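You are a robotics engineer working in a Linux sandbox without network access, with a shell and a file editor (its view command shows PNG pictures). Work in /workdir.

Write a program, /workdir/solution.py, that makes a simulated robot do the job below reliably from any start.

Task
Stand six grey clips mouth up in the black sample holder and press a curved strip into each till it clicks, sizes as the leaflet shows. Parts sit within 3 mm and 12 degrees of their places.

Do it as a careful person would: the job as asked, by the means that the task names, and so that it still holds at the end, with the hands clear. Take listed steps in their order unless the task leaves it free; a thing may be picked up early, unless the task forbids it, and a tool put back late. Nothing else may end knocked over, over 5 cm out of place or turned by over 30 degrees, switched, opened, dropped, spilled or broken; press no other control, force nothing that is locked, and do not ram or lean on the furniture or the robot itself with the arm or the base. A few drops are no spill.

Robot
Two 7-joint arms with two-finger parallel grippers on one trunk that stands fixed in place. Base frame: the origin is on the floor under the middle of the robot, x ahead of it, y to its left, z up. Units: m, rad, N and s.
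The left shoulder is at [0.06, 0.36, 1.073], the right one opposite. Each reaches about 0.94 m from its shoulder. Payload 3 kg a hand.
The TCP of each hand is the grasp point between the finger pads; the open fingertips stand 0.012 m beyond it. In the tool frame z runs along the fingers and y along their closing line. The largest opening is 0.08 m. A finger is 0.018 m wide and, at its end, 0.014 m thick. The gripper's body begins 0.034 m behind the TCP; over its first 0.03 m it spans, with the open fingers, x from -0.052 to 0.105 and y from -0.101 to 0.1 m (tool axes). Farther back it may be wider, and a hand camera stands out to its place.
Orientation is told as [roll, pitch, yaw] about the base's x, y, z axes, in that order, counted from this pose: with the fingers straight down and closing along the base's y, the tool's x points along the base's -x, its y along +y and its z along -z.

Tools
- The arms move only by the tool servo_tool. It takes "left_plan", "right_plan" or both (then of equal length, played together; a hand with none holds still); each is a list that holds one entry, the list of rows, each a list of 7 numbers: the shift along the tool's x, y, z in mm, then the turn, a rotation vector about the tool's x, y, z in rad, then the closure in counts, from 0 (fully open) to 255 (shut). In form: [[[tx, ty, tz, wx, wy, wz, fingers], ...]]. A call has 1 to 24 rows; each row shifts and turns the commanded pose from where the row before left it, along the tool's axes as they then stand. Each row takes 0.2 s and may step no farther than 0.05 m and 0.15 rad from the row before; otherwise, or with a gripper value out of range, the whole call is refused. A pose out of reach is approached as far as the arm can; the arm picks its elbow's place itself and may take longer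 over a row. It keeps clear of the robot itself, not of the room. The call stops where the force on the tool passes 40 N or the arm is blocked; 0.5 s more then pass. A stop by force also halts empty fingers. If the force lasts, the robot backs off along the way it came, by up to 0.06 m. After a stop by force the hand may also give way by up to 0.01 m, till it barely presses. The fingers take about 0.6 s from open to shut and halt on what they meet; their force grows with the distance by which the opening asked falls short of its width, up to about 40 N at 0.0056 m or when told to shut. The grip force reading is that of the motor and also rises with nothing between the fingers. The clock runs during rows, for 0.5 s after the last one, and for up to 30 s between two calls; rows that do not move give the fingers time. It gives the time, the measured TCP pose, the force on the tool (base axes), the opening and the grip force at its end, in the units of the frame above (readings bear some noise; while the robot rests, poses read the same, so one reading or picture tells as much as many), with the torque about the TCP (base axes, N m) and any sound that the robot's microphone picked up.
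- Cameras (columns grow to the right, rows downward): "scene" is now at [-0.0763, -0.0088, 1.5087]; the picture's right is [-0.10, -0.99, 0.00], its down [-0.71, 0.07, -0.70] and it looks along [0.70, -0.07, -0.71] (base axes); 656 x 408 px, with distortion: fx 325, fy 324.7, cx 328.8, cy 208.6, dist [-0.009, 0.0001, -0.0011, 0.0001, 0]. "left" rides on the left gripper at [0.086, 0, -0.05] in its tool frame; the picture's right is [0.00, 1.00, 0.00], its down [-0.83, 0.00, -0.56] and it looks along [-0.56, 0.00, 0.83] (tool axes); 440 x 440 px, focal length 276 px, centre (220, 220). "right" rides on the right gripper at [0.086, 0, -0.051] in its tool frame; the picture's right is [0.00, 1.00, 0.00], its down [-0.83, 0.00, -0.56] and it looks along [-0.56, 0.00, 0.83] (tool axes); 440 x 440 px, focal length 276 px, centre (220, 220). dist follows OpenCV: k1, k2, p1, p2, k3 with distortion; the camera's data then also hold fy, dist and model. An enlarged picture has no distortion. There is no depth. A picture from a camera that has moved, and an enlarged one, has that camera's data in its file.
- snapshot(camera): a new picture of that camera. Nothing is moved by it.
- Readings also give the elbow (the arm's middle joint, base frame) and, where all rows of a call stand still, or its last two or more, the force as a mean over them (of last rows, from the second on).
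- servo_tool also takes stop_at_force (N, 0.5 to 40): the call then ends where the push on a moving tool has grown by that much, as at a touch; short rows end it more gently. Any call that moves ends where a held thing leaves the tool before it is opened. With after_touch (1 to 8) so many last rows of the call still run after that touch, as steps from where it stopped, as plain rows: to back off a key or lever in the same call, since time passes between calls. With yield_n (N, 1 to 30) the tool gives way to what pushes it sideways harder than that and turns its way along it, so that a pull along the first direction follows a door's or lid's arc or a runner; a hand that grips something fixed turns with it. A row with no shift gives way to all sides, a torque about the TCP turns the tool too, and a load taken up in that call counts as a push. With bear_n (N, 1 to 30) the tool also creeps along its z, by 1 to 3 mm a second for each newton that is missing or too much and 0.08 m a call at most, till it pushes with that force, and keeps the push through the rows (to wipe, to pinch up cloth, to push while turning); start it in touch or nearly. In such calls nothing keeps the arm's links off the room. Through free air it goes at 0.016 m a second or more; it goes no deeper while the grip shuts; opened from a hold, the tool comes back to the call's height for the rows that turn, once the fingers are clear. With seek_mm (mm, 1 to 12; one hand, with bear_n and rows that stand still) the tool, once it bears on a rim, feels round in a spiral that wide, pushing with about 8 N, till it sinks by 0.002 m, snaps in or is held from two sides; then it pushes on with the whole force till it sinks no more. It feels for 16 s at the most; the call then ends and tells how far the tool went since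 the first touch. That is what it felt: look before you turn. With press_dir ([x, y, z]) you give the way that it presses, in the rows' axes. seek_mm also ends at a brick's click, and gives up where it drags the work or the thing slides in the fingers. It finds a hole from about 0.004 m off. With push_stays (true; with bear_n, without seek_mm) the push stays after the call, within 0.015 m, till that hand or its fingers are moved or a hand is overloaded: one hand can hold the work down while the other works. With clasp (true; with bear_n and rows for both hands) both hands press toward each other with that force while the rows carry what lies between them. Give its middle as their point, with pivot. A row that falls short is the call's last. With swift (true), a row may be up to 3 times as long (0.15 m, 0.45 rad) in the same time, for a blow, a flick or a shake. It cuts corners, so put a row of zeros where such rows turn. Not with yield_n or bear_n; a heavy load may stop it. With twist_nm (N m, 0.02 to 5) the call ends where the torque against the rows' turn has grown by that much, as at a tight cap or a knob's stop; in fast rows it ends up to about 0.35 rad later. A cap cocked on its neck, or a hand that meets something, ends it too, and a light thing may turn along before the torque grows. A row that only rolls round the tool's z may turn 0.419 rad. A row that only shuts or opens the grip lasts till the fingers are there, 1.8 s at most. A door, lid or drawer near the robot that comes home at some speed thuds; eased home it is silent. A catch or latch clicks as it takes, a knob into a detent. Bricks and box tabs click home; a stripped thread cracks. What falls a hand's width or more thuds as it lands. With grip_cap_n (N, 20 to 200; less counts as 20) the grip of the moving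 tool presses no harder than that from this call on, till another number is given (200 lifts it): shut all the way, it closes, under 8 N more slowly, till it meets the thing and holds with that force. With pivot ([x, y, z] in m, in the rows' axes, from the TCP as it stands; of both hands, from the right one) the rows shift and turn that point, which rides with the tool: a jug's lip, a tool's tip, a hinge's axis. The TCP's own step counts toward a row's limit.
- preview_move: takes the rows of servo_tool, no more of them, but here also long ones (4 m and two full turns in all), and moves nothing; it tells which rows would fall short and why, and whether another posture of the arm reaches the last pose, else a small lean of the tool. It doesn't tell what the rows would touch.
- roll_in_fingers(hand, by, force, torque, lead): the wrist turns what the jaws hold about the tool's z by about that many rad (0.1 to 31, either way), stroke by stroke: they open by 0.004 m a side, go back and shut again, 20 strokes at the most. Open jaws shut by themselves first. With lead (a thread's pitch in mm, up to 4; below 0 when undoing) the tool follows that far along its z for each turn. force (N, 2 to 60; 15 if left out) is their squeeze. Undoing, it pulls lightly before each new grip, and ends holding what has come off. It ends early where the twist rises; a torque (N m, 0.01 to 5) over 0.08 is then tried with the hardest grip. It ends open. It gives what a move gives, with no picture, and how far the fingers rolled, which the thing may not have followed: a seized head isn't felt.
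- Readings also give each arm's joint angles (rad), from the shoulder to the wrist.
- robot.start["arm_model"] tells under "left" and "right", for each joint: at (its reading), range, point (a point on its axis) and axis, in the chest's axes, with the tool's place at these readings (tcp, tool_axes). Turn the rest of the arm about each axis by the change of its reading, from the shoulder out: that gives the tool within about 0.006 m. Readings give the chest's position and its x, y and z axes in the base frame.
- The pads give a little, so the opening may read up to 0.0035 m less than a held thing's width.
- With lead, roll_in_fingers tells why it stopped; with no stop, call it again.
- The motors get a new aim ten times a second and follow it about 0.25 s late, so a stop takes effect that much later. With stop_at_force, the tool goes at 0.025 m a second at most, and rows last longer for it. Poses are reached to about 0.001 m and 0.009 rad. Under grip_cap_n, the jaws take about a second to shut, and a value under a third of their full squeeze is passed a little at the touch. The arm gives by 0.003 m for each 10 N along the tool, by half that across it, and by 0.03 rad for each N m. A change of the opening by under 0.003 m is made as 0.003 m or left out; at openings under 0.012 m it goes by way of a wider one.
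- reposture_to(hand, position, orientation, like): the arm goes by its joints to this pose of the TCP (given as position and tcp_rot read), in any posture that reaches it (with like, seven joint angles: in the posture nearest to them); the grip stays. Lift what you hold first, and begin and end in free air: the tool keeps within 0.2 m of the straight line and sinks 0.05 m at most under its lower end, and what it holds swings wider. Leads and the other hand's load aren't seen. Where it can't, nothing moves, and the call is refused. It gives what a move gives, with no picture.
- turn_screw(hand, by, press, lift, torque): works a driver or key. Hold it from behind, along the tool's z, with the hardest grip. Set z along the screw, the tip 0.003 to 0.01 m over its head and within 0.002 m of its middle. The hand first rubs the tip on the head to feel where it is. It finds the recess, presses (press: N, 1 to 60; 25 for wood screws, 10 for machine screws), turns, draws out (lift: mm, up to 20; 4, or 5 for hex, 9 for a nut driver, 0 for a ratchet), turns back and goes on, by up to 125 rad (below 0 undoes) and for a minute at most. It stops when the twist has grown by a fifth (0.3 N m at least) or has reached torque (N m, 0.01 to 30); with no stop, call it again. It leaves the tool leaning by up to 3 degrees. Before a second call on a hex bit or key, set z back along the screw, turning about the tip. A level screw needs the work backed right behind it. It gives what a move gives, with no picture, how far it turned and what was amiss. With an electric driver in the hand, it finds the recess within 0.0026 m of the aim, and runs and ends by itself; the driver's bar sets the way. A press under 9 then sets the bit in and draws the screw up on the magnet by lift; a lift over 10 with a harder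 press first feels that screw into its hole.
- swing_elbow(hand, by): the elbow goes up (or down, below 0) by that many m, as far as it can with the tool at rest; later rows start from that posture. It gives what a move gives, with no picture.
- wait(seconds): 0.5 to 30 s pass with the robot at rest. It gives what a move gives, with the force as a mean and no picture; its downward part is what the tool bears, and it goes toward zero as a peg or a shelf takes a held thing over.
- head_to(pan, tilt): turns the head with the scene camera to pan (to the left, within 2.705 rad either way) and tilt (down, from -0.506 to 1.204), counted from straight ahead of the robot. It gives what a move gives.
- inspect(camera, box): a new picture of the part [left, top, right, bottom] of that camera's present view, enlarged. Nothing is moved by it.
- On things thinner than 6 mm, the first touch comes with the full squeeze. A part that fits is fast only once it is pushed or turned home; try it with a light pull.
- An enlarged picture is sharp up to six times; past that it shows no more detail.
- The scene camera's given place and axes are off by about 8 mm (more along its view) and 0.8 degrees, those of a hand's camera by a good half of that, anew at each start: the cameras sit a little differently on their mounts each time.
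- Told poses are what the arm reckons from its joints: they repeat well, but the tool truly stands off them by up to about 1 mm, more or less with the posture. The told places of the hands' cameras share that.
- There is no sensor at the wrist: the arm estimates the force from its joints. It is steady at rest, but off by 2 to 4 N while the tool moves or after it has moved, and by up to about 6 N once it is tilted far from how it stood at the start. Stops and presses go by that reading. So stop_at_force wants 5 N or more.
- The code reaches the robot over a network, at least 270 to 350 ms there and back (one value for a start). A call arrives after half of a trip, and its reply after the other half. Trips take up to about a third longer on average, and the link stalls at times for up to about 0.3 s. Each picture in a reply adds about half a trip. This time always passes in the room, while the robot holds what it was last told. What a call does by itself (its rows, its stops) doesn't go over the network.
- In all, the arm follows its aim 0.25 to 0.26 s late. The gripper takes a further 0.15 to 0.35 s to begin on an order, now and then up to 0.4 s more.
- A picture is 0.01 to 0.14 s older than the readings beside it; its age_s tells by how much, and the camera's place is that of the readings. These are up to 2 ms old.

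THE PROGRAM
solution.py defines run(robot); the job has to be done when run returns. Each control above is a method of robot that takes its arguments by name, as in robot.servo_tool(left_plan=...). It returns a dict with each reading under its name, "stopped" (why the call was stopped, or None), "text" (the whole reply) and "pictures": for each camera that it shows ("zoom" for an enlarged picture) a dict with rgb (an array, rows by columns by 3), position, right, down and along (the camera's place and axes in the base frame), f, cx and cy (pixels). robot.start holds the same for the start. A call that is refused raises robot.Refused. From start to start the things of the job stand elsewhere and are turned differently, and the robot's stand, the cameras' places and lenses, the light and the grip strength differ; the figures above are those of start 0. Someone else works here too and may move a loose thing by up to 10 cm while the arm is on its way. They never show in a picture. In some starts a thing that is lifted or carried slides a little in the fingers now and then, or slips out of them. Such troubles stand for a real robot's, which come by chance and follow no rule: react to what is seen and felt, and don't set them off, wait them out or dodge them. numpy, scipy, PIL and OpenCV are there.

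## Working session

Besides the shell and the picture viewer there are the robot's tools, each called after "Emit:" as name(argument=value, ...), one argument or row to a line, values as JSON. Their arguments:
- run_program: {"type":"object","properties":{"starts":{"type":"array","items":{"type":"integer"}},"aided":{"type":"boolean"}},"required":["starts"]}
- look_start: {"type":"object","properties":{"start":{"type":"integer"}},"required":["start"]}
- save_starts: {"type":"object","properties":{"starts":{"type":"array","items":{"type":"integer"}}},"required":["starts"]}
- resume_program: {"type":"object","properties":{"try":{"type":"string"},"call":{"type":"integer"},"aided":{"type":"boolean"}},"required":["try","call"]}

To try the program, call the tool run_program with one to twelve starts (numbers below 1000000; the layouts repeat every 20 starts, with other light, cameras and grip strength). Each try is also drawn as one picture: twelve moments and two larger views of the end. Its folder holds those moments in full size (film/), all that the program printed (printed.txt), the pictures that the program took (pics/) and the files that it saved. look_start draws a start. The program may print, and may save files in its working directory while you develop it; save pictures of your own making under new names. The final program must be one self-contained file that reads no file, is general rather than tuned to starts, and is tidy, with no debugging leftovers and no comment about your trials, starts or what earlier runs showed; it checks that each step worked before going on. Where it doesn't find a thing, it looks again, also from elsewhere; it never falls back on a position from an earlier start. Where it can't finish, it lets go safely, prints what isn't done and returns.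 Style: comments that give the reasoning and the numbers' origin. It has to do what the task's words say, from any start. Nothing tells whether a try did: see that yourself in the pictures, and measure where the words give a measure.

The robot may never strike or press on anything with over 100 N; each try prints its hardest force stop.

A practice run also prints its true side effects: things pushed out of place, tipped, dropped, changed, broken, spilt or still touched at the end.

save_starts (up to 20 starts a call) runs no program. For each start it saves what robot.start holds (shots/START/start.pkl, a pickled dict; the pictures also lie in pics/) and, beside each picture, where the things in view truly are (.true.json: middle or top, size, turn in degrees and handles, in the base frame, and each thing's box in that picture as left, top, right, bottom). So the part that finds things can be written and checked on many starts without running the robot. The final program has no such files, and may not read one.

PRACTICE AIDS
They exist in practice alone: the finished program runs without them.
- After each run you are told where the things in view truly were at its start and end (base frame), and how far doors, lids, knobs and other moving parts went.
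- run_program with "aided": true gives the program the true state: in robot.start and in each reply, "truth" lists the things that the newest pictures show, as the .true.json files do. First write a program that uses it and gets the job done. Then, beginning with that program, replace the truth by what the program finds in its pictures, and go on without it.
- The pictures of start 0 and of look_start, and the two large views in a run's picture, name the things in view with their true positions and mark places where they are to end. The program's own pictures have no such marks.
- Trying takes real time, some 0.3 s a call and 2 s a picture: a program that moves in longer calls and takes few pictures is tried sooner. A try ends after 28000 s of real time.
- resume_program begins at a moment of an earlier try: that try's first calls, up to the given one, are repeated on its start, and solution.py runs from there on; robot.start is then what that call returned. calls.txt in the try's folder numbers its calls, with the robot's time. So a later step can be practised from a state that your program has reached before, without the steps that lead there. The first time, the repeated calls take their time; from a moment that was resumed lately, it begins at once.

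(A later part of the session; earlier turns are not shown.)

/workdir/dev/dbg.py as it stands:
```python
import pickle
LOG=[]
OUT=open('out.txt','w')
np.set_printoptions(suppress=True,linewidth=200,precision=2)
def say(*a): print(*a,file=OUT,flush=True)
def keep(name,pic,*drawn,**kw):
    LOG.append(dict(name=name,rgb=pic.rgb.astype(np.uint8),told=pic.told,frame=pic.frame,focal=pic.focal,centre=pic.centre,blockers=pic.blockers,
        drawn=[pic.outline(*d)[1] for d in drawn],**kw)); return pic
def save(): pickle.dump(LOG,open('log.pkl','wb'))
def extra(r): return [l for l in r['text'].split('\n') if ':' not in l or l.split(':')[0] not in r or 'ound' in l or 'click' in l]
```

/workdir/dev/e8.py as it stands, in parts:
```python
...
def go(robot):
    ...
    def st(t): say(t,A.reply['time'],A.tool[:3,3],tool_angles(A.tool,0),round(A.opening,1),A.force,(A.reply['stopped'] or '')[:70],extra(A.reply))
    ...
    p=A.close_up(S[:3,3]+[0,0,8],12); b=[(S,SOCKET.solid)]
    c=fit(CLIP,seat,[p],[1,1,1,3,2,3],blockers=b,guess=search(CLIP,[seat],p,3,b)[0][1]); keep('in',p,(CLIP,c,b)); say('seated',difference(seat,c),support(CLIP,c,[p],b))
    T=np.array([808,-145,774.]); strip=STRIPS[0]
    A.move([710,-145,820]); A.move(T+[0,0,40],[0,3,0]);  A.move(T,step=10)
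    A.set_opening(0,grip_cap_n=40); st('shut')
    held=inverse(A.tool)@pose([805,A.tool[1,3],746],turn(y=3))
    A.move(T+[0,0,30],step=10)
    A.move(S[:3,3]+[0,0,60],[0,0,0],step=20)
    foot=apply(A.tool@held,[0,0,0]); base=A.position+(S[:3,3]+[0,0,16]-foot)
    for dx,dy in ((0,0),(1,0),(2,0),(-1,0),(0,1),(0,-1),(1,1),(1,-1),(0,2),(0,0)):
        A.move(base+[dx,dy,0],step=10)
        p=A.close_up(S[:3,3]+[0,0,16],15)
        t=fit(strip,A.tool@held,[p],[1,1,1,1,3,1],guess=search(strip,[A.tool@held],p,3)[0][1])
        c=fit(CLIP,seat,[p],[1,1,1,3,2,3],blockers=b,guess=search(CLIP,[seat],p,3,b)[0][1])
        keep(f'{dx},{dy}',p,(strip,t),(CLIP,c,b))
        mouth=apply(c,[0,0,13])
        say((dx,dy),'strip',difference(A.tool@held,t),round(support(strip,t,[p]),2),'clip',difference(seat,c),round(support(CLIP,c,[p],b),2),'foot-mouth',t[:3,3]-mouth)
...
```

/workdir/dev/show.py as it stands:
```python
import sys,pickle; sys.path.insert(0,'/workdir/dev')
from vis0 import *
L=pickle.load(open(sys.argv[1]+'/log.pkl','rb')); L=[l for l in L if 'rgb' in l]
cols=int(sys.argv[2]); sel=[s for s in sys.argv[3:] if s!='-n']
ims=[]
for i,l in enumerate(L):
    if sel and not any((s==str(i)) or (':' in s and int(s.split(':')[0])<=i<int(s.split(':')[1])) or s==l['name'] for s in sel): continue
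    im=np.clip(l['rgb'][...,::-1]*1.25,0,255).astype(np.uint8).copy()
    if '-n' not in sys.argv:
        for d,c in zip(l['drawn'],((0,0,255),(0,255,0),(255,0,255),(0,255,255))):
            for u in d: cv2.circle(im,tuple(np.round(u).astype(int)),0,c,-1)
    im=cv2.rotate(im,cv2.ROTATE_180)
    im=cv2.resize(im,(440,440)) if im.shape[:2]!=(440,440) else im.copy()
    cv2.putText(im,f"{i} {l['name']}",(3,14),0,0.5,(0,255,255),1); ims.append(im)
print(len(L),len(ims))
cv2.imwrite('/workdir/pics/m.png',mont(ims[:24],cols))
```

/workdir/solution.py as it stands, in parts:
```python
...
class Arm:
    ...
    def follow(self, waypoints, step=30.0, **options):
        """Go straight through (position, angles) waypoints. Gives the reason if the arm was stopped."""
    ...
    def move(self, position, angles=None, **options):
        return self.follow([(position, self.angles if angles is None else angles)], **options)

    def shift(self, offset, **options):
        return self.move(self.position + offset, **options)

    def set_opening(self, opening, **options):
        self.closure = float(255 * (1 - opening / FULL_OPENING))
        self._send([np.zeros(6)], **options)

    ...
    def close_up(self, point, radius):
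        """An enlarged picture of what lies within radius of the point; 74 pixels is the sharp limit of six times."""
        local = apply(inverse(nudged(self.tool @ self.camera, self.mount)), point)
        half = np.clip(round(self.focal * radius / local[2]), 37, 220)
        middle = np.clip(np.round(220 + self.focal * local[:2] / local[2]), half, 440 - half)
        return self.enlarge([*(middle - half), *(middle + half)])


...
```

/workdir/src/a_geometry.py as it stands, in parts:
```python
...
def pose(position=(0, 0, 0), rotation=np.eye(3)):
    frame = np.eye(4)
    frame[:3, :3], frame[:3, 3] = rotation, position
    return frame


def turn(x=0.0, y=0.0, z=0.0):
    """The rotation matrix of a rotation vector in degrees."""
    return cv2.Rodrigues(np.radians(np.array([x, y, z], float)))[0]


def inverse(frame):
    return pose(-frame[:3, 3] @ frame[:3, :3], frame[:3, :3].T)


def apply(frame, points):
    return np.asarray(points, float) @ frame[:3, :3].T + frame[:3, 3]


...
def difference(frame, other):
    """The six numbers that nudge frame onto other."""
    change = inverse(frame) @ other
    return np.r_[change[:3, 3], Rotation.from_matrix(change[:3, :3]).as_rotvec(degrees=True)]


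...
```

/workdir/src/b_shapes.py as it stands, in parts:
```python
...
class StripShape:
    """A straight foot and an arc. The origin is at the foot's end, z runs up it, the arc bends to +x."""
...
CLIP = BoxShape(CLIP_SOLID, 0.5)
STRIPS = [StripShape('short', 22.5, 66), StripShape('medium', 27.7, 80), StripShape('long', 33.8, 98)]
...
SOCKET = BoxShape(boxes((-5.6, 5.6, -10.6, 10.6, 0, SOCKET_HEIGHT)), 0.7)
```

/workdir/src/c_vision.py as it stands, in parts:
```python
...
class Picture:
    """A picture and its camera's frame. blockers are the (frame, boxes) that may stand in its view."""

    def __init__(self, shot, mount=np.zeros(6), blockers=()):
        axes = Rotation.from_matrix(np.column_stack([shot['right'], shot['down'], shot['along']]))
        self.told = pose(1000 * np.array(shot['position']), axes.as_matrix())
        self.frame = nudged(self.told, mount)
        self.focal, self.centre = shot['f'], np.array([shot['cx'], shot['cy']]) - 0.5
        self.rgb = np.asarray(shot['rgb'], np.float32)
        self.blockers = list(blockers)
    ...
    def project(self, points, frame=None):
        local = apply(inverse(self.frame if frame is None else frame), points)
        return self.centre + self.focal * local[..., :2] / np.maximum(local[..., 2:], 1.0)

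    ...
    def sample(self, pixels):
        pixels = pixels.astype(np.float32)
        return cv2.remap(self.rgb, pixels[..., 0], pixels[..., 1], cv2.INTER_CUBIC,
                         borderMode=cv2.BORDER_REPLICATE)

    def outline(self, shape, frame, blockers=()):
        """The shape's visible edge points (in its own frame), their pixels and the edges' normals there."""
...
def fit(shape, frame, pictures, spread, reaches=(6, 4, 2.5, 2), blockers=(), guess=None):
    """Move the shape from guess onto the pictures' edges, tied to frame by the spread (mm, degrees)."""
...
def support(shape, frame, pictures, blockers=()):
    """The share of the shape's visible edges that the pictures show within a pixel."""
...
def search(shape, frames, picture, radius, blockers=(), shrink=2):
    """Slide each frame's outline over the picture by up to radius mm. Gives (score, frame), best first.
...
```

View /workdir/pics/m.png

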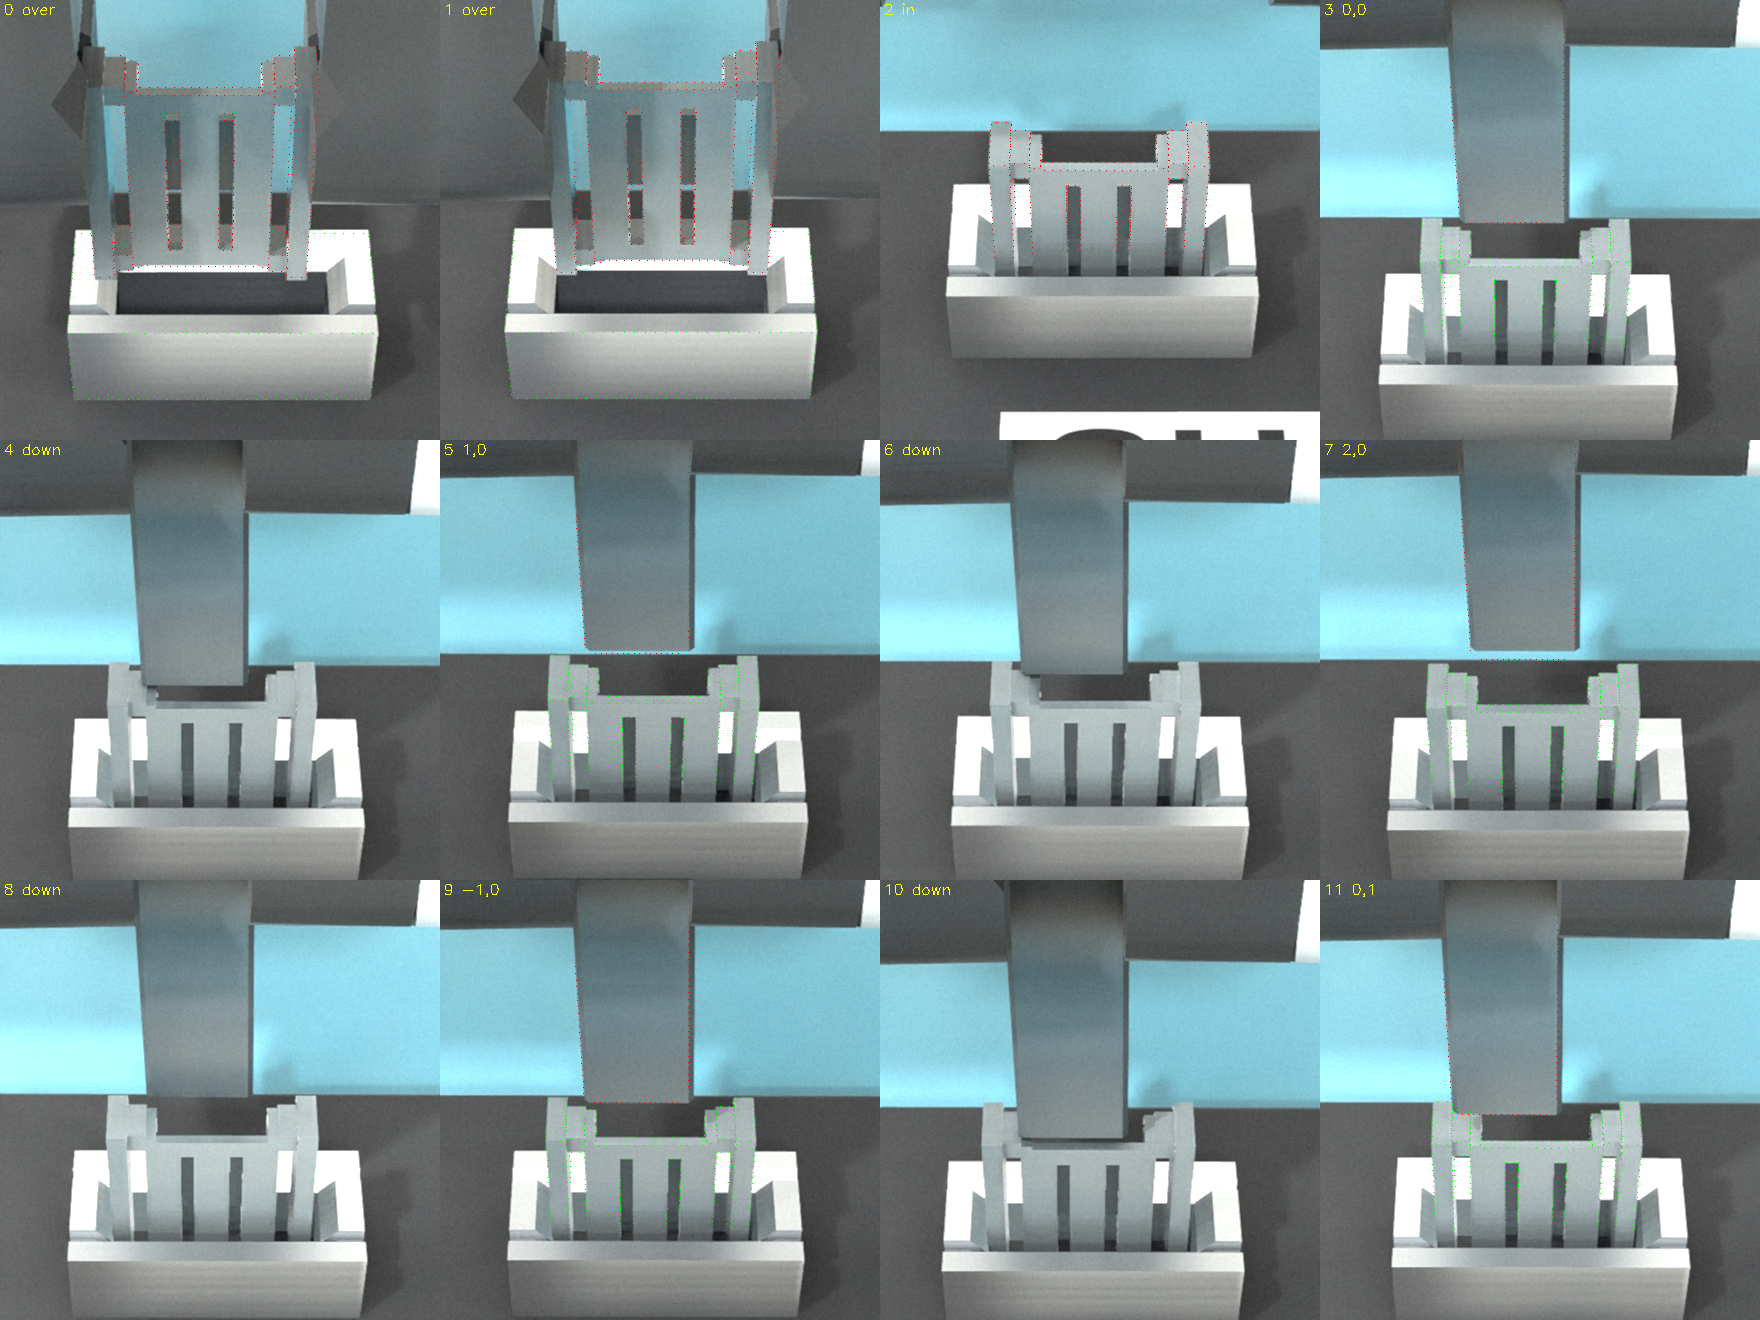

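```bash
cd /workdir; python3 dev/show.py runs/012_start0 4 13:15 17:19 22:25 -n; cat > dev/off.py <<'E'
import glob,pickle,sys
for f in sorted(glob.glob('/workdir/src/[a-y]_*.py')): exec(compile(open(f).read(),f,'exec'))
np.set_printoptions(suppress=True,linewidth=200,precision=2)
def pic(l):
    p=Picture.__new__(Picture); p.told=l['told']; p.frame=l['frame']; p.focal=l['focal']; p.centre=l['centre']; p.blockers=l['blockers']; p.rgb=l['rgb'].astype(np.float32); return p
def load(run): return pickle.load(open(f'/workdir/runs/{run}/log.pkl','rb'))
def mont(z,c):
    z=list(z)
    while len(z)%c: z.append(np.zeros_like(z[0]))
    return np.vstack([np.hstack(z[i:i+c]) for i in range(0,len(z),c)])
def draw(p,*drawn,text='',gain=1.25):
    im=np.clip(p.rgb[...,::-1]*gain,0,255).astype(np.uint8).copy()
    for d,c in zip(drawn,((0,0,255),(0,255,0),(255,0,255),(0,255,255))):
        for u in p.outline(*d)[1]: cv2.circle(im,tuple(np.round(u).astype(int)),0,c,-1)
    im=cv2.rotate(im,cv2.ROTATE_180); cv2.putText(im,text,(3,14),0,0.5,(0,255,255),1); return im
E
cat > dev/m9.py <<'E'
exec(open('/workdir/dev/off.py').read())
L=load('012_start0'); S=pose([710.2,-108.9,748]); seat=S@pose(rotation=turn(z=-90)); b=[(S,SOCKET.solid)]
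for W in (7.0,7.2,7.3):
  StripShape.WIDTH=W
  for i in (4,6,8,10,12,16,20,22):
    p=pic(L[i]); tool=p.blockers[0][0]; strip=STRIPS[0]
    g=pose(tool[:3,3]+[-2.5,.5,-28.4],turn(x=-1.2))
    t=fit(strip,g,[p],[5,5,5,2,3,2],guess=search(strip,[g],p,3)[0][1],reaches=(4,3,2,2,2))
    c=fit(CLIP,seat,[p],[1,1,1,3,2,3],blockers=b,guess=search(CLIP,[seat],p,3,b)[0][1])
    print(W,i,apply(inverse(c),t[:3,3]),difference(g,t),round(support(strip,t,[p]),2))
E
python3 dev/m9.py
```

```text
25 7
7.0 4 [-1.36 -0.47 14.67] [-0.2  -0.16  1.57 -0.31  0.47 -1.8 ] 0.95
7.0 6 [-1.62  0.54 14.74] [-0.34  0.35  1.57 -0.25  0.42 -1.65] 0.98
7.0 8 [-1.03  1.74 14.72] [-0.58 -0.2   1.46 -0.14  0.1  -1.53] 0.96
7.0 10 [-1.19 -1.77 13.7 ] [-0.48  0.08  0.64 -0.13  0.69 -1.51] 0.97
7.0 12 [-2.67 -0.72 14.74] [-0.62  0.4   1.78 -0.12  0.85 -2.01] 0.99
7.0 16 [-2.71  0.62 14.75] [-0.41  0.25  1.56  0.01  0.35 -1.46] 0.96
7.0 20 [-3.5  -0.43 14.57] [-0.38  0.45  1.43  0.07 -0.89 -1.93] 0.99
7.0 22 [-1.47 -0.85 14.65] [-0.43  0.2   1.39  0.12 -0.14 -1.74] 0.97
7.2 4 [-1.17 -2.58 16.49] [-2.32 -0.4   3.39 -0.31  0.39 -1.84] 0.89
7.2 6 [-1.62  2.94 12.67] [ 2.07  0.4  -0.5  -0.24  0.38 -1.63] 0.96
7.2 8 [-0.84 -0.33 16.45] [-2.62 -0.43  3.22 -0.08 -0.42 -1.61] 0.93
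7.2 10 [-1.19  0.6  11.63] [ 1.89  0.13 -1.43 -0.14  1.02 -1.39] 0.96
7.2 12 [-2.5  -2.57 16.36] [-2.48  0.18  3.4   0.   -0.28 -1.84] 0.9
7.2 16 [-2.46 -1.27 13.92] [-2.3   0.02  0.73  0.06 -1.04 -0.38] 0.83
7.2 20 [-3.5   1.97 12.51] [ 2.01  0.5  -0.63  0.08 -0.83 -1.75] 0.99
7.2 22 [-1.48  1.53 12.61] [ 1.96  0.26 -0.66  0.12 -0.12 -1.7 ] 0.96
7.3 4 [-1.17 -1.46 15.52] [-1.19 -0.38  2.42 -0.32  0.48 -1.83] 0.89
7.3 6 [-1.45 -0.14 15.34] [-1.02  0.16  2.16 -0.12 -0.94 -1.49] 0.9
7.3 8 [-0.84  0.8  15.51] [-1.51 -0.41  2.26 -0.11 -0.14 -1.6 ] 0.93
7.3 10 [-1.02 -2.5  14.34] [-1.2  -0.11  1.28 -0.04 -0.25 -1.41] 0.87
7.3 12 [-2.5  -1.44 15.38] [-1.35  0.21  2.42  0.01 -0.32 -1.83] 0.89
7.3 16 [-2.52 -0.15 15.42] [-1.18  0.05  2.23  0.11 -0.65 -1.29] 0.9
7.3 20 [-3.32 -1.15 15.19] [-1.1   0.26  2.05  0.2  -2.14 -1.75] 0.9
7.3 22 [-1.29 -1.72 15.39] [-1.29 -0.    2.12  0.13 -0.14 -1.77] 0.9
```

View /workdir/pics/m.png

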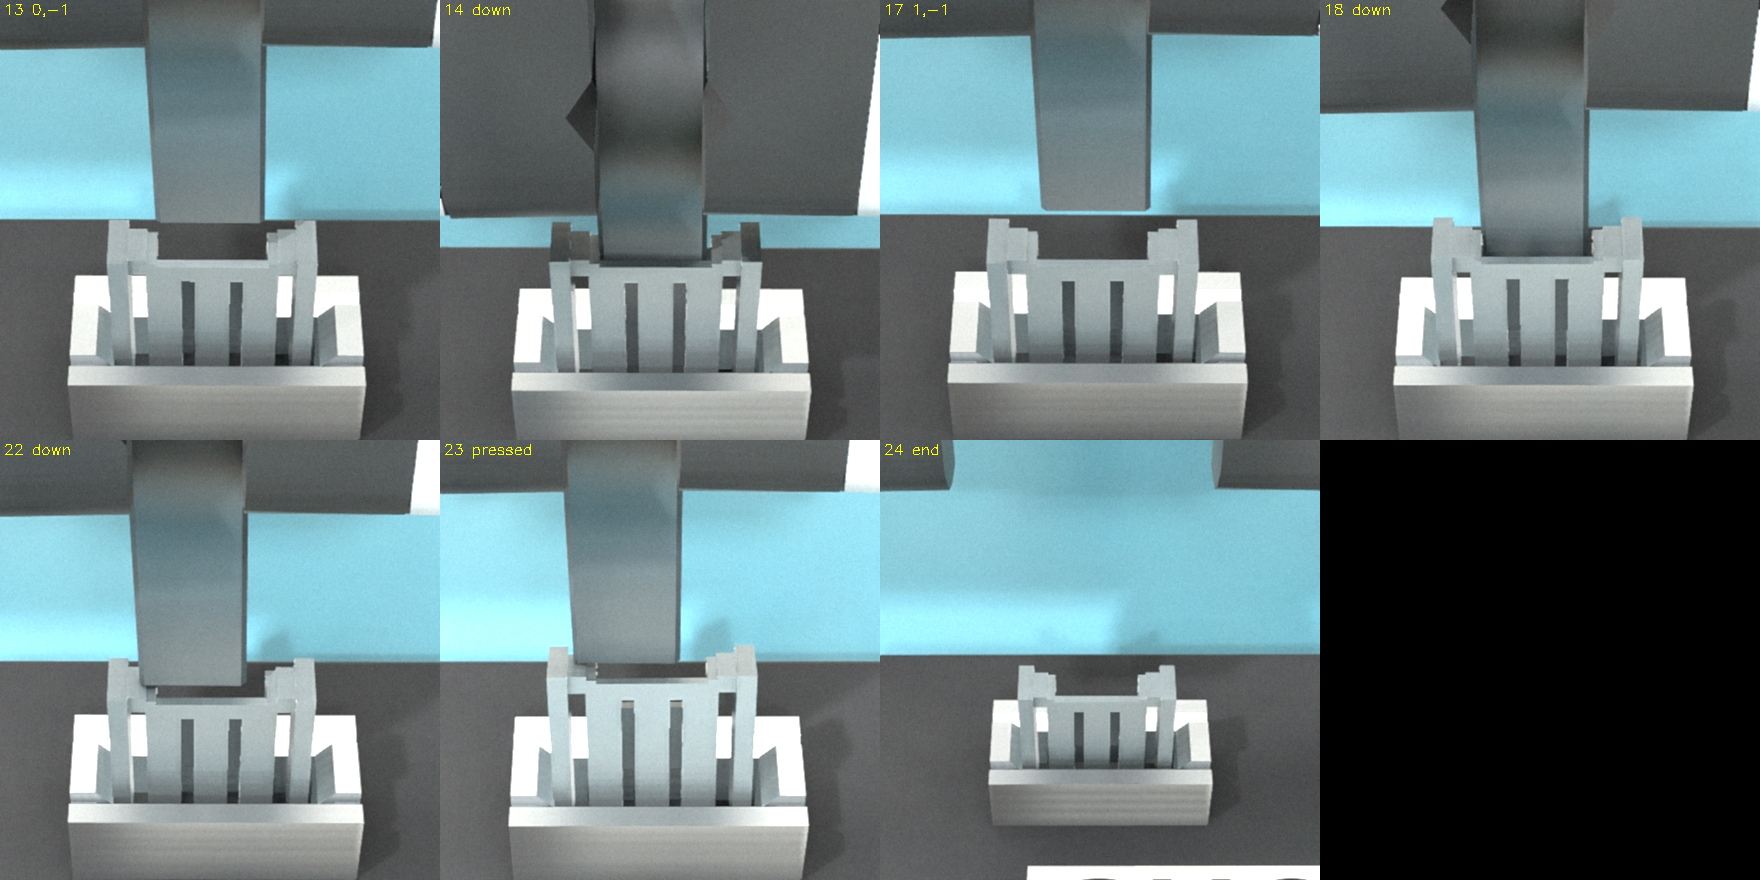

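```bash
cd /workdir; python3 - <<'E'
s=open('dev/e8.py').read()
a=s.index("    foot=apply(A.tool@held")
s=s[:a]+'''    def err(): return mouth-apply(A.tool@held,[0,0,0])
    mouth=S[:3,3]+[0,0,13.2]
    A.shift(err()+[0,0,9],step=10)
    p=A.close_up(S[:3,3]+[0,0,18],17)
    t=fit(strip,A.tool@held,[p],[3,2,.05,1,.1,1],guess=search(strip,[A.tool@held],p,3)[0][1])
    c=fit(CLIP,seat,[p],[1,1,1,3,2,3],blockers=b,guess=search(CLIP,[seat],p,3,b)[0][1])
    keep('look',p,(strip,t),(CLIP,c,b)); say('strip',difference(A.tool@held,t),'clip',difference(seat,c))
    held=inverse(A.tool)@t; mouth=apply(c,[0,0,13.2])
    A.shift(err()+[.6,0,2],step=5)
    for k in range(8):
        e=err(); say('err',e,A.position)
        if abs(e[1])<.22 and abs(e[0]+.6)<.6: break
        if abs(e[1])>.75 or k%2: A.shift([round(e[0]+.6),np.sign(e[1])*(abs(e[1])>.22),0])
        else:
            p0=A.position+[round(e[0]+.6),0,0]; A.follow([(p0+[0,2*np.sign(e[1]),0],A.angles),(p0,A.angles)],step=1)
    keep('aligned',A.close_up(S[:3,3]+[0,0,16],15))
    A.shift([0,0,e[2]-2],step=1,stop_at_force=6); st('enter'); say('err',err())
    A.shift([-1,0,0],step=1); st('side'); say('err',err())
    keep('side',A.close_up(S[:3,3]+[0,0,16],15))
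    A.shift([0,0,-13],step=1,stop_at_force=6); st('down'); say('err',err())
    if err()[2]<6: return
    for k in range(14):
        A.shift([0,0,-1],step=1); st('press'); say('err',err(),{k:v for k,v in A.reply.items() if k not in ('text','pictures') and not k.startswith(('left','right'))})
        if A.force[2]>30: break
    keep('pressed',A.close_up(S[:3,3]+[0,0,16],15))
    A.move(A.tool[:3,3]*[0,0,1]+A.position*[1,1,0]); st('eased')
    A.shift([0,0,2],step=1); st('pull'); keep('pull',A.close_up(S[:3,3]+[0,0,16],15))
    A.shift([0,0,-2],step=1); st('back')
    A.set_opening(20); st('open'); A.shift([0,0,20]); keep('end',A.close_up(S[:3,3]+[0,0,16],25))
'''
open('dev/e9.py','w').write(s)
E
cat src/[a-d]_*.py dev/dbg.py dev/e9.py > solution.py
```

```text
(no output)
```

Emit:
run_program(
  starts=[0],
)

```text
start 0: the program ran to its end; ended at 71 s after 52 calls; force stops 0; side effects: none; picture: runs/013_start0/film.png
truly, at the start (base frame, m): upright grey clip middle [0.615, -0.061, 0.747], turned -35.0 degrees; upright grey clip middle [0.778, -0.183, 0.747], turned 175.0 degrees; upright grey clip middle [0.77, -0.33, 0.747], turned 154.0 degrees; upright grey clip middle [0.723, -0.235, 0.755], turned 146.0 degrees; upright grey clip middle [0.599, -0.03, 0.747], turned -23.0 degrees; upright grey clip middle [0.577, -0.065, 0.747], turned 138.0 degrees; short sample strip middle [0.812, -0.254, 0.762], turned -90.0 degrees; short sample strip middle [0.812, -0.146, 0.762], turned -90.0 degrees; medium sample strip middle [0.817, -0.29, 0.765], turned -90.0 degrees; medium sample strip middle [0.817, -0.182, 0.765], turned -90.0 degrees; long sample strip middle [0.825, -0.11, 0.768], turned -90.0 degrees; long sample strip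 middle [0.825, -0.218, 0.768], turned -90.0 degrees; white sample box right lid wing middle [0.48, 0.152, 0.741], turned to 0.0 degrees (shut 90.0, open 0.0); white sample box lid middle [0.595, 0.155, 0.741], turned to 0.0 degrees (shut 90.0, open 0.0); white sample box lid flap middle [0.595, 0.059, 0.741], turned to 0.0 degrees (shut 90.0, open 0.0); white sample box right back ear middle [0.47, 0.256, 0.741], turned to 0.0 degrees (shut 90.0, open 0.0)
truly, at the end (base frame, m): upright grey clip middle [0.71, -0.11, 0.755], turned -90.0 degrees; upright grey clip middle [0.778, -0.183, 0.747], turned 175.0 degrees; upright grey clip middle [0.723, -0.235, 0.755], turned 146.0 degrees; upright grey clip middle [0.599, -0.03, 0.747], turned -23.0 degrees; upright grey clip middle [0.577, -0.065, 0.747], turned 138.0 degrees; short sample strip middle [0.812, -0.254, 0.762], turned -90.0 degrees; short sample strip middle [0.716, -0.11, 0.766], turned -91.0 degrees; medium sample strip middle [0.817, -0.29, 0.765], turned -90.0 degrees; medium sample strip middle [0.817, -0.182, 0.765], turned -90.0 degrees; long sample strip middle [0.825, -0.11, 0.768], turned -90.0 degrees; long sample strip middle [0.825, -0.218, 0.768], turned -90.0 degrees; white sample box lid flap middle [0.595, 0.059, 0.741], turned to 0.0 degrees (shut 90.0, open 0.0); leaflet middle [0.944, -0.23, 0.873], turned -90.0 degrees; white sample box left lid wing middle [0.71, 0.152, 0.741], turned to 0.0 degrees (shut 90.0, open 0.0); yellow packet middle [0.8, 0.152, 0.75], turned -85.0 degrees; white sample box lid middle [0.595, 0.155, 0.741], turned to 0.0 degrees (shut 90.0, open 0.0)
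truly, parts that move: white sample box right lid wing turns from 90 (shut) to 0 (open) degrees: 0 at the start, 0 to 0 on the way, 0 at the end; white sample box lid turns from 90 (shut) to 0 (open) degrees: 0 at the start, 0 to 0 on the way, 0 at the end; white sample box lid flap turns from 90 (shut) to 0 (open) degrees: 0 at the start, 0 to 0 on the way, 0 at the end; white sample box right back ear turns from 90 (shut) to 0 (open) degrees: 0 at the start, 0 to 0 on the way, 0 at the end; white sample box right side turns from 90 (shut) to 0 (open) degrees: 0 at the start, 0 to 0 on the way, 0 at the end; white sample box right front ear turns from 90 (shut) to 0 (open) degrees: -0 at the start, -0 to -0 on the way, -0 at the end; white sample box left lid wing turns from 90 (shut) to 0 (open) degrees: 0 at the start, 0 to 0 on the way, 0 at the end
```

```bash
cd /workdir; cat runs/013_start0/out.txt; python3 dev/show.py runs/013_start0 4 2:12
```

```text
shut 13.5 [615.4 -60.1 759.9] [54.89  0.23  0.11] 13.6 [ 0.5  0.6 -0.9]  []
clip [-1.02 -0.65 -0.14  0.88 -0.01 -0.18] 0.89816809732038 socket [-0.66 -0.14  0.26  0.02  0.91  0.04] 0.863599931310332
err [-0.95 -1.3  -0.  ]
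clip [-1.24 -0.41 -0.22  0.77  0.03 -0.21] 0.8967488006767514 socket [-0.67 -0.04  0.36  0.08  1.27  0.03] 0.9465882216120814
err [ 0.09 -0.42 -0.  ]
down 23.2 [ 710.2 -109.8  767.7] [0.17 0.17 0.11] 13.6 [-0.1  0.9  1.4] stopped in row 6 (right hand): the force on the tool changed by as muc []
seated [-0.09 -0.73  0.15 -0.07  0.07  0.11] 0.8630112768437
shut 33.0 [ 807.9 -145.6  773.7] [-0.12  3.04  0.11] 6.6 [ 0.2 -1.3 -0.2]  []
strip [-0.13  0.4   0.04 -0.6  -0.01 -0.85] clip [-0.2  -0.76  0.23 -0.36  0.17  0.13]
err [-0.83  0.12 -2.4 ] [ 711.38 -109.27  791.31]
enter 42.2 [ 711.5 -109.3  786.7] [-0.11  0.29 -0.  ] 6.6 [ 1.9  0.7 -0.4]  []
err [-0.28  0.22  2.5 ]
side 43.3 [ 710.7 -109.1  786.9] [-0.11  0.17 -0.  ] 6.6 [ 2.4  1.5 -0.2]  []
err [0.47 0.02 2.3 ]
down 47.4 [ 711.4 -109.2  778.6] [-0.11  0.29 -0.  ] 6.6 [2.1 2.4 0.5] stopped in row 13 (right hand): the force on the tool changed by as mu []
err [-0.18  0.12 10.6 ]
press 48.5 [ 710.8 -109.1  778.6] [-0.11  0.11 -0.  ] 6.6 [3.5 2.5 1.4]  []
err [ 0.34  0.02 10.6 ] {'stopped': None, 'time': 48.5, 'chest position': [-0.0001, -0.0, 1.073], 'chest axes': [[1.0, 0.0, 0.0], [0.0, 1.0, 0.0], [0.0, 0.0, 1.0]], 'head pan, tilt': [-0.099, 0.796]}
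press 49.6 [ 711.  -109.1  778.5] [-0.11  0.17 -0.  ] 6.6 [1.9 1.7 4.5]  []
err [ 0.17  0.02 10.7 ] {'stopped': None, 'time': 49.6, 'chest position': [-0.0002, -0.0, 1.073], 'chest axes': [[1.0, 0.0, 0.0001], [0.0, 1.0, 0.0], [-0.0001, 0.0, 1.0]], 'head pan, tilt': [-0.099, 0.796]}
press 50.6 [ 711.2 -109.1  778.5] [-0.11  0.17 -0.  ] 6.6 [1.3 1.6 6.3]  []
err [-0.03  0.02 10.7 ] {'stopped': None, 'time': 50.6, 'chest position': [-0.0003, -0.0, 1.073], 'chest axes': [[1.0, 0.0, 0.0002], [0.0, 1.0, 0.0], [-0.0002, 0.0, 1.0]], 'head pan, tilt': [-0.099, 0.796]}
press 51.7 [ 711.6 -109.3  778.4] [-0.11  0.17 -0.  ] 6.6 [0.7 1.2 7.7]  []
err [-0.43  0.22 10.8 ] {'stopped': None, 'time': 51.7, 'chest position': [-0.0003, -0.0, 1.073], 'chest axes': [[1.0, 0.0, 0.0002], [0.0, 1.0, 0.0], [-0.0002, 0.0, 1.0]], 'head pan, tilt': [-0.099, 0.796]}
press 52.8 [ 711.6 -109.3  778.3] [-0.17  0.11 -0.  ] 6.6 [1.8 0.9 9.3]  []
err [-0.46  0.22 10.9 ] {'stopped': None, 'time': 52.8, 'chest position': [-0.0003, -0.0, 1.073], 'chest axes': [[1.0, 0.0, 0.0002], [0.0, 1.0, 0.0], [-0.0002, 0.0, 1.0]], 'head pan, tilt': [-0.099, 0.796]}
press 53.9 [ 711.7 -109.3  778.3] [-0.17  0.11 -0.  ] 6.6 [ 1.2  0.7 10.8]  []
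err [-0.56  0.22 10.9 ] {'stopped': None, 'time': 53.9, 'chest position': [-0.0004, -0.0, 1.073], 'chest axes': [[1.0, 0.0, 0.0003], [0.0, 1.0, 0.0], [-0.0003, 0.0, 1.0]], 'head pan, tilt': [-0.099, 0.796]}
press 55.1 [ 712.1 -109.3  778.3] [-0.11  0.11 -0.  ] 6.6 [ 0.2  0.2 12.9]  []
err [-0.96  0.22 10.9 ] {'stopped': None, 'time': 55.1, 'chest position': [-0.0004, -0.0, 1.073], 'chest axes': [[1.0, 0.0, 0.0004], [0.0, 1.0, 0.0], [-0.0004, 0.0, 1.0]], 'head pan, tilt': [-0.099, 0.796]}
press 56.3 [ 712.2 -109.4  778.4] [-0.11  0.11 -0.  ] 6.6 [-1.2 -0.2 14.8]  []
err [-1.06  0.32 10.8 ] {'stopped': None, 'time': 56.3, 'chest position': [-0.0005, -0.0, 1.073], 'chest axes': [[1.0, 0.0, 0.0004], [0.0, 1.0, 0.0], [-0.0004, 0.0, 1.0]], 'head pan, tilt': [-0.099, 0.796]}
press 57.3 [ 712.2 -109.4  778.4] [-0.17  0.    0.  ] 6.6 [ 0.4 -0.3 15.9]  []
err [-1.12  0.32 10.81] {'stopped': None, 'time': 57.3, 'chest position': [-0.0005, -0.0, 1.073], 'chest axes': [[1.0, 0.0, 0.0004], [0.0, 1.0, 0.0], [-0.0004, 0.0, 1.0]], 'head pan, tilt': [-0.099, 0.796]}
press 58.5 [ 712.2 -109.4  778.4] [-0.17  0.    0.  ] 6.6 [-0.4 -0.7 17.8]  []
err [-1.12  0.32 10.81] {'stopped': None, 'time': 58.5, 'chest position': [-0.0006, -0.0, 1.073], 'chest axes': [[1.0, 0.0, 0.0005], [0.0, 1.0, 0.0], [-0.0005, 0.0, 1.0]], 'head pan, tilt': [-0.099, 0.796]}
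press 59.7 [ 712.2 -109.4  778.3] [-0.17  0.    0.  ] 6.6 [-1.3 -1.1 19.7]  []
err [-1.12  0.32 10.91] {'stopped': None, 'time': 59.7, 'chest position': [-0.0006, -0.0, 1.073], 'chest axes': [[1.0, 0.0, 0.0005], [0.0, 1.0, 0.0], [-0.0005, 0.0, 1.0]], 'head pan, tilt': [-0.099, 0.796]}
press 60.8 [ 711.9 -109.3  777. ] [-0.17  0.    0.  ] 6.6 [-1.9 -1.9 19.8]  []
err [-0.82  0.22 12.21] {'stopped': None, 'time': 60.8, 'chest position': [-0.0006, -0.0, 1.073], 'chest axes': [[1.0, 0.0, 0.0006], [0.0, 1.0, 0.0], [-0.0006, 0.0, 1.0]], 'head pan, tilt': [-0.101, 0.796], 'heard': 'snap'}
press 61.9 [ 712.8 -109.3  777. ] [-0.17  0.11 -0.  ] 6.6 [-3.8 -2.2 20.5]  []
err [-1.66  0.22 12.2 ] {'stopped': None, 'time': 61.9, 'chest position': [-0.0007, -0.0002, 1.0731], 'chest axes': [[1.0, 0.0, 0.0006], [0.0, 1.0, 0.0], [-0.0006, 0.0, 1.0]], 'head pan, tilt': [-0.099, 0.796]}
press 63.0 [ 712.8 -109.3  777. ] [-0.17  0.    0.  ] 6.6 [-3.4 -2.4 21.3]  []
err [-1.72  0.22 12.21] {'stopped': None, 'time': 63.0, 'chest position': [-0.0007, -0.0002, 1.0731], 'chest axes': [[1.0, 0.0, 0.0006], [0.0, 1.0, 0.0], [-0.0006, 0.0, 1.0]], 'head pan, tilt': [-0.099, 0.796]}
eased 64.7 [ 711.7 -109.2  777.4] [-0.17 -0.11  0.  ] 6.6 [ 6.8  2.2 -0.9]  []
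pull 66.0 [ 711.9 -109.5  777.9] [-0.17  0.    0.  ] 6.6 [ 5.4  2.4 -1.4]  []
back 68.0 [ 711.9 -109.4  777.5] [-0.17  0.    0.  ] 6.6 [4.4 1.9 0.7]  []
open 69.5 [ 710.8 -109.2  776.6] [-0.11  0.    0.  ] 19.9 [0.8 1.1 0.1]  []
9 7
```

View /workdir/pics/m.png

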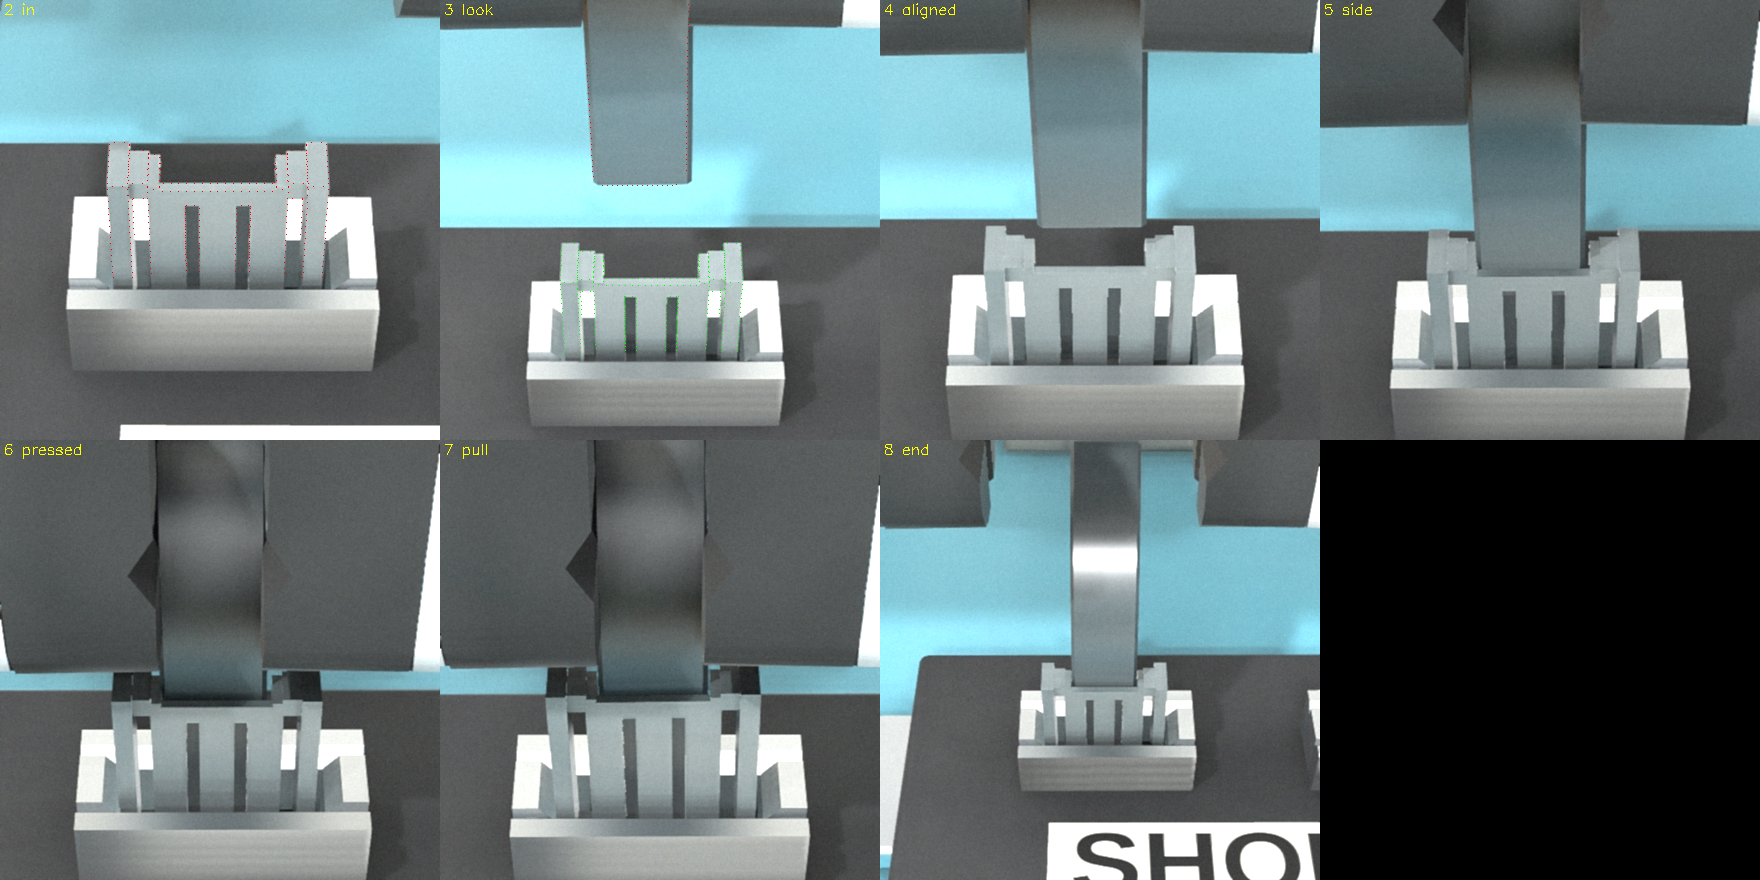

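```bash
cd /workdir; cat > dev/m10.py <<'E'
exec(open('/workdir/dev/off.py').read())
L=load('012_start0'); S=pose([710.2,-108.9,748]); seat=S@pose(rotation=turn(z=-90)); b=[(S,SOCKET.solid)]
ims=[]
for i in (4,6,10,22):
    p=pic(L[i]); tool=p.blockers[0][0]; strip=STRIPS[0]
    c=fit(CLIP,seat,[p],[1,1,1,3,2,3],blockers=b,guess=search(CLIP,[seat],p,3,b)[0][1])
    g=pose(tool[:3,3]+[-2.5,.5,-28.4],turn(x=-1.2)); g[2,3]=apply(c,[0,0,13.3])[2]
    t=fit(strip,g,[p],[5,5,.01,2,.1,2],guess=search(strip,[g],p,3)[0][1],reaches=(4,3,2,2,2))
    ys=np.arange(-5,5,.02); zs=np.arange(6,-1.5,-.02)
    Y,Z=np.meshgrid(ys,zs); im=p.sample(p.project(apply(t,np.stack([0*Y-.6,Y,Z],-1))))
    pr=((im[20:200].mean(0)/255)**2.6); g=np.linalg.norm(np.gradient(pr,axis=0)/np.sqrt(pr+.01),axis=1)
    pk=[k for k in range(1,len(g)-1) if g[k]>g[k-1] and g[k]>=g[k+1] and g[k]>.12*g.max()]
    print(i,apply(inverse(c),t[:3,3]),ys[pk],(g[pk]*100))
    ims.append(np.clip(im[...,::-1]*1.3,0,255).astype(np.uint8))
cv2.imwrite('pics/m.png',mont(ims,2))
E
python3 dev/m10.py
```

```text
4 [-1.36  1.11 13.3 ] [-3.92 -3.56  3.54] [19.78  7.88 17.18]
6 [-1.56  2.23 13.28] [-3.86 -3.52  3.6 ] [20.74  7.64 18.63]
10 [-1.19 -1.3  13.29] [-4.9  -4.86 -3.84 -3.52  3.48  4.36] [ 3.36  3.23  8.64  7.94 11.23  1.47]
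22 [-1.42  0.72 13.3 ] [-3.88 -3.52  3.58] [20.33  7.4  16.49]
```

View /workdir/pics/m.png

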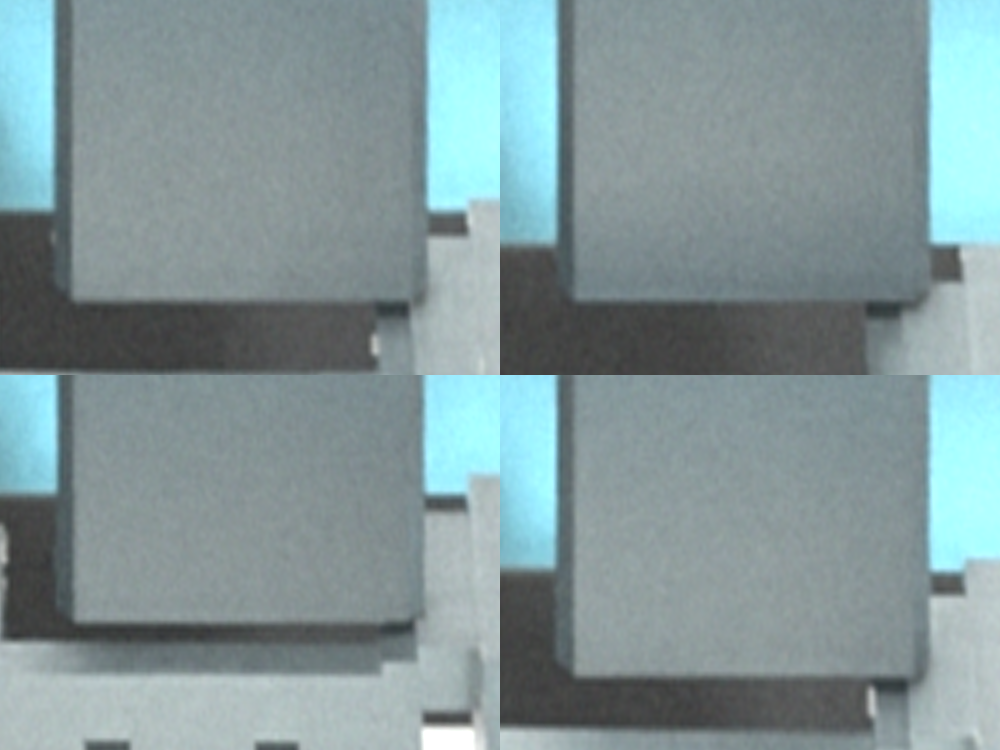

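```bash
cd /workdir; cat > dev/t2.py <<'E'
exec(open('/workdir/dev/off.py').read())
ims=[]
for s in range(20):
    st=pickle.load(open(f'shots/{s}/start.pkl','rb'))
    print(s,st['left_position'],st['right_position'],st['head pan, tilt'],st['right_joint angles'])
    p=st['pictures']['scene']; rgb=p['rgb']
    hsv=cv2.cvtColor(rgb,cv2.COLOR_RGB2HSV)
    m=cv2.inRange(hsv,(85,60,50),(110,255,255))
    im=rgb[...,::-1].copy(); im[m>0]=(255,0,255); ims.append(cv2.resize(im,None,fx=.6,fy=.6))
cv2.imwrite('pics/m.png',mont(ims,4)); print({k:v for k,v in p.items() if k!='rgb'})
E
python3 dev/t2.py
```

```text
0 [0.501, 0.1147, 1.047] [0.5255, -0.3682, 1.0521] [-0.099, 0.796] [-0.014, -0.222, -0.002, 2.368, -0.002, 0.995, -0.017]
1 [0.4073, 0.0491, 1.0462] [0.5696, -0.3753, 1.0343] [-0.176, 0.813] [-0.04, -0.072, 0.009, 2.253, 0.0, 0.96, -0.031]
2 [0.5091, 0.1026, 1.0207] [0.5268, -0.3523, 1.0191] [-0.168, 0.785] [0.01, -0.176, 0.005, 2.414, 0.0, 0.904, 0.014]
3 [0.5292, 0.2109, 1.0278] [0.5168, -0.2777, 0.9817] [-0.295, 0.59] [0.103, -0.124, 0.075, 2.466, 0.014, 0.799, 0.169]
4 [0.568, 0.146, 1.0462] [0.4346, -0.3153, 1.0623] [-0.045, 0.855] [0.033, -0.52, 0.08, 2.609, 0.047, 1.052, 0.08]
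5 [0.4979, 0.136, 1.0427] [0.5846, -0.3202, 1.0834] [-0.054, 0.873] [0.059, -0.073, 0.017, 2.122, 0.002, 1.091, 0.075]
6 [0.6378, -0.0019, 1.0532] [0.4689, -0.3897, 1.0356] [-0.19, 0.855] [-0.08, -0.375, 0.007, 2.562, 0.003, 0.955, -0.077]
7 [0.4082, 0.0448, 1.0751] [0.4594, -0.3684, 1.0597] [-0.159, 0.792] [-0.021, -0.442, 0.0, 2.553, 0.0, 1.03, -0.021]
8 [0.5377, 0.1245, 1.0474] [0.4504, -0.4081, 0.9913] [-0.297, 0.915] [-0.155, -0.358, 0.033, 2.676, 0.016, 0.822, -0.136]
9 [0.505, 0.1483, 1.0652] [0.4219, -0.3304, 0.984] [-0.237, 0.787] [0.009, -0.445, 0.077, 2.77, 0.045, 0.817, 0.045]
10 [0.5451, 0.1541, 1.0377] [0.5008, -0.2151, 1.0011] [-0.044, 0.834] [0.215, -0.157, 0.103, 2.443, 0.021, 0.855, 0.3]
11 [0.5129, 0.1679, 1.0871] [0.4516, -0.2573, 1.0417] [-0.176, 0.826] [0.166, -0.403, 0.087, 2.567, 0.042, 0.976, 0.223]
12 [0.6507, 0.1757, 1.0611] [0.5094, -0.2711, 1.0591] [-0.197, 0.878] [0.11, -0.253, 0.08, 2.382, 0.024, 1.014, 0.175]
13 [0.6568, 0.2088, 1.0065] [0.4759, -0.2806, 1.0429] [-0.241, 0.846] [0.105, -0.342, 0.082, 2.512, 0.033, 0.972, 0.162]
14 [0.6103, 0.1495, 1.0285] [0.5112, -0.271, 1.0794] [-0.243, 0.831] [0.098, -0.271, 0.091, 2.344, 0.028, 1.066, 0.171]
15 [0.6704, 0.1286, 1.0145] [0.4414, -0.2846, 1.0701] [-0.325, 0.836] [0.112, -0.489, 0.077, 2.564, 0.042, 1.066, 0.161]
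16 [0.5635, 0.1606, 1.0616] [0.5526, -0.2509, 0.9906] [-0.016, 0.852] [0.11, -0.026, 0.106, 2.323, 0.003, 0.845, 0.215]
17 [0.6747, 0.172, 1.0601] [0.4328, -0.2985, 0.9961] [-0.171, 0.752] [0.091, -0.419, 0.075, 2.712, 0.04, 0.848, 0.133]
18 [0.5198, 0.0869, 1.0482] [0.4565, -0.3315, 1.0609] [-0.115, 0.859] [0.007, -0.449, 0.061, 2.557, 0.031, 1.033, 0.045]
19 [0.6423, 0.177, 1.0467] [0.5749, -0.3269, 1.0474] [-0.051, 0.822] [0.024, -0.07, 0.038, 2.215, 0.003, 0.997, 0.061]
{'position': array([-0.08, -0.  ,  1.51]), 'right': array([-0.05, -1.  ,  0.  ]), 'down': array([-0.73,  0.04, -0.68]), 'along': array([ 0.68, -0.03, -0.73]), 'f': 279.5, 'cx': 328.8, 'cy': 208.6, 'fy': 279.2, 'dist': array([-0.01,  0.  , -0.  ,  0.  ,  0.  ]), 'model': 'radial', 'age_s': 0.095}
```

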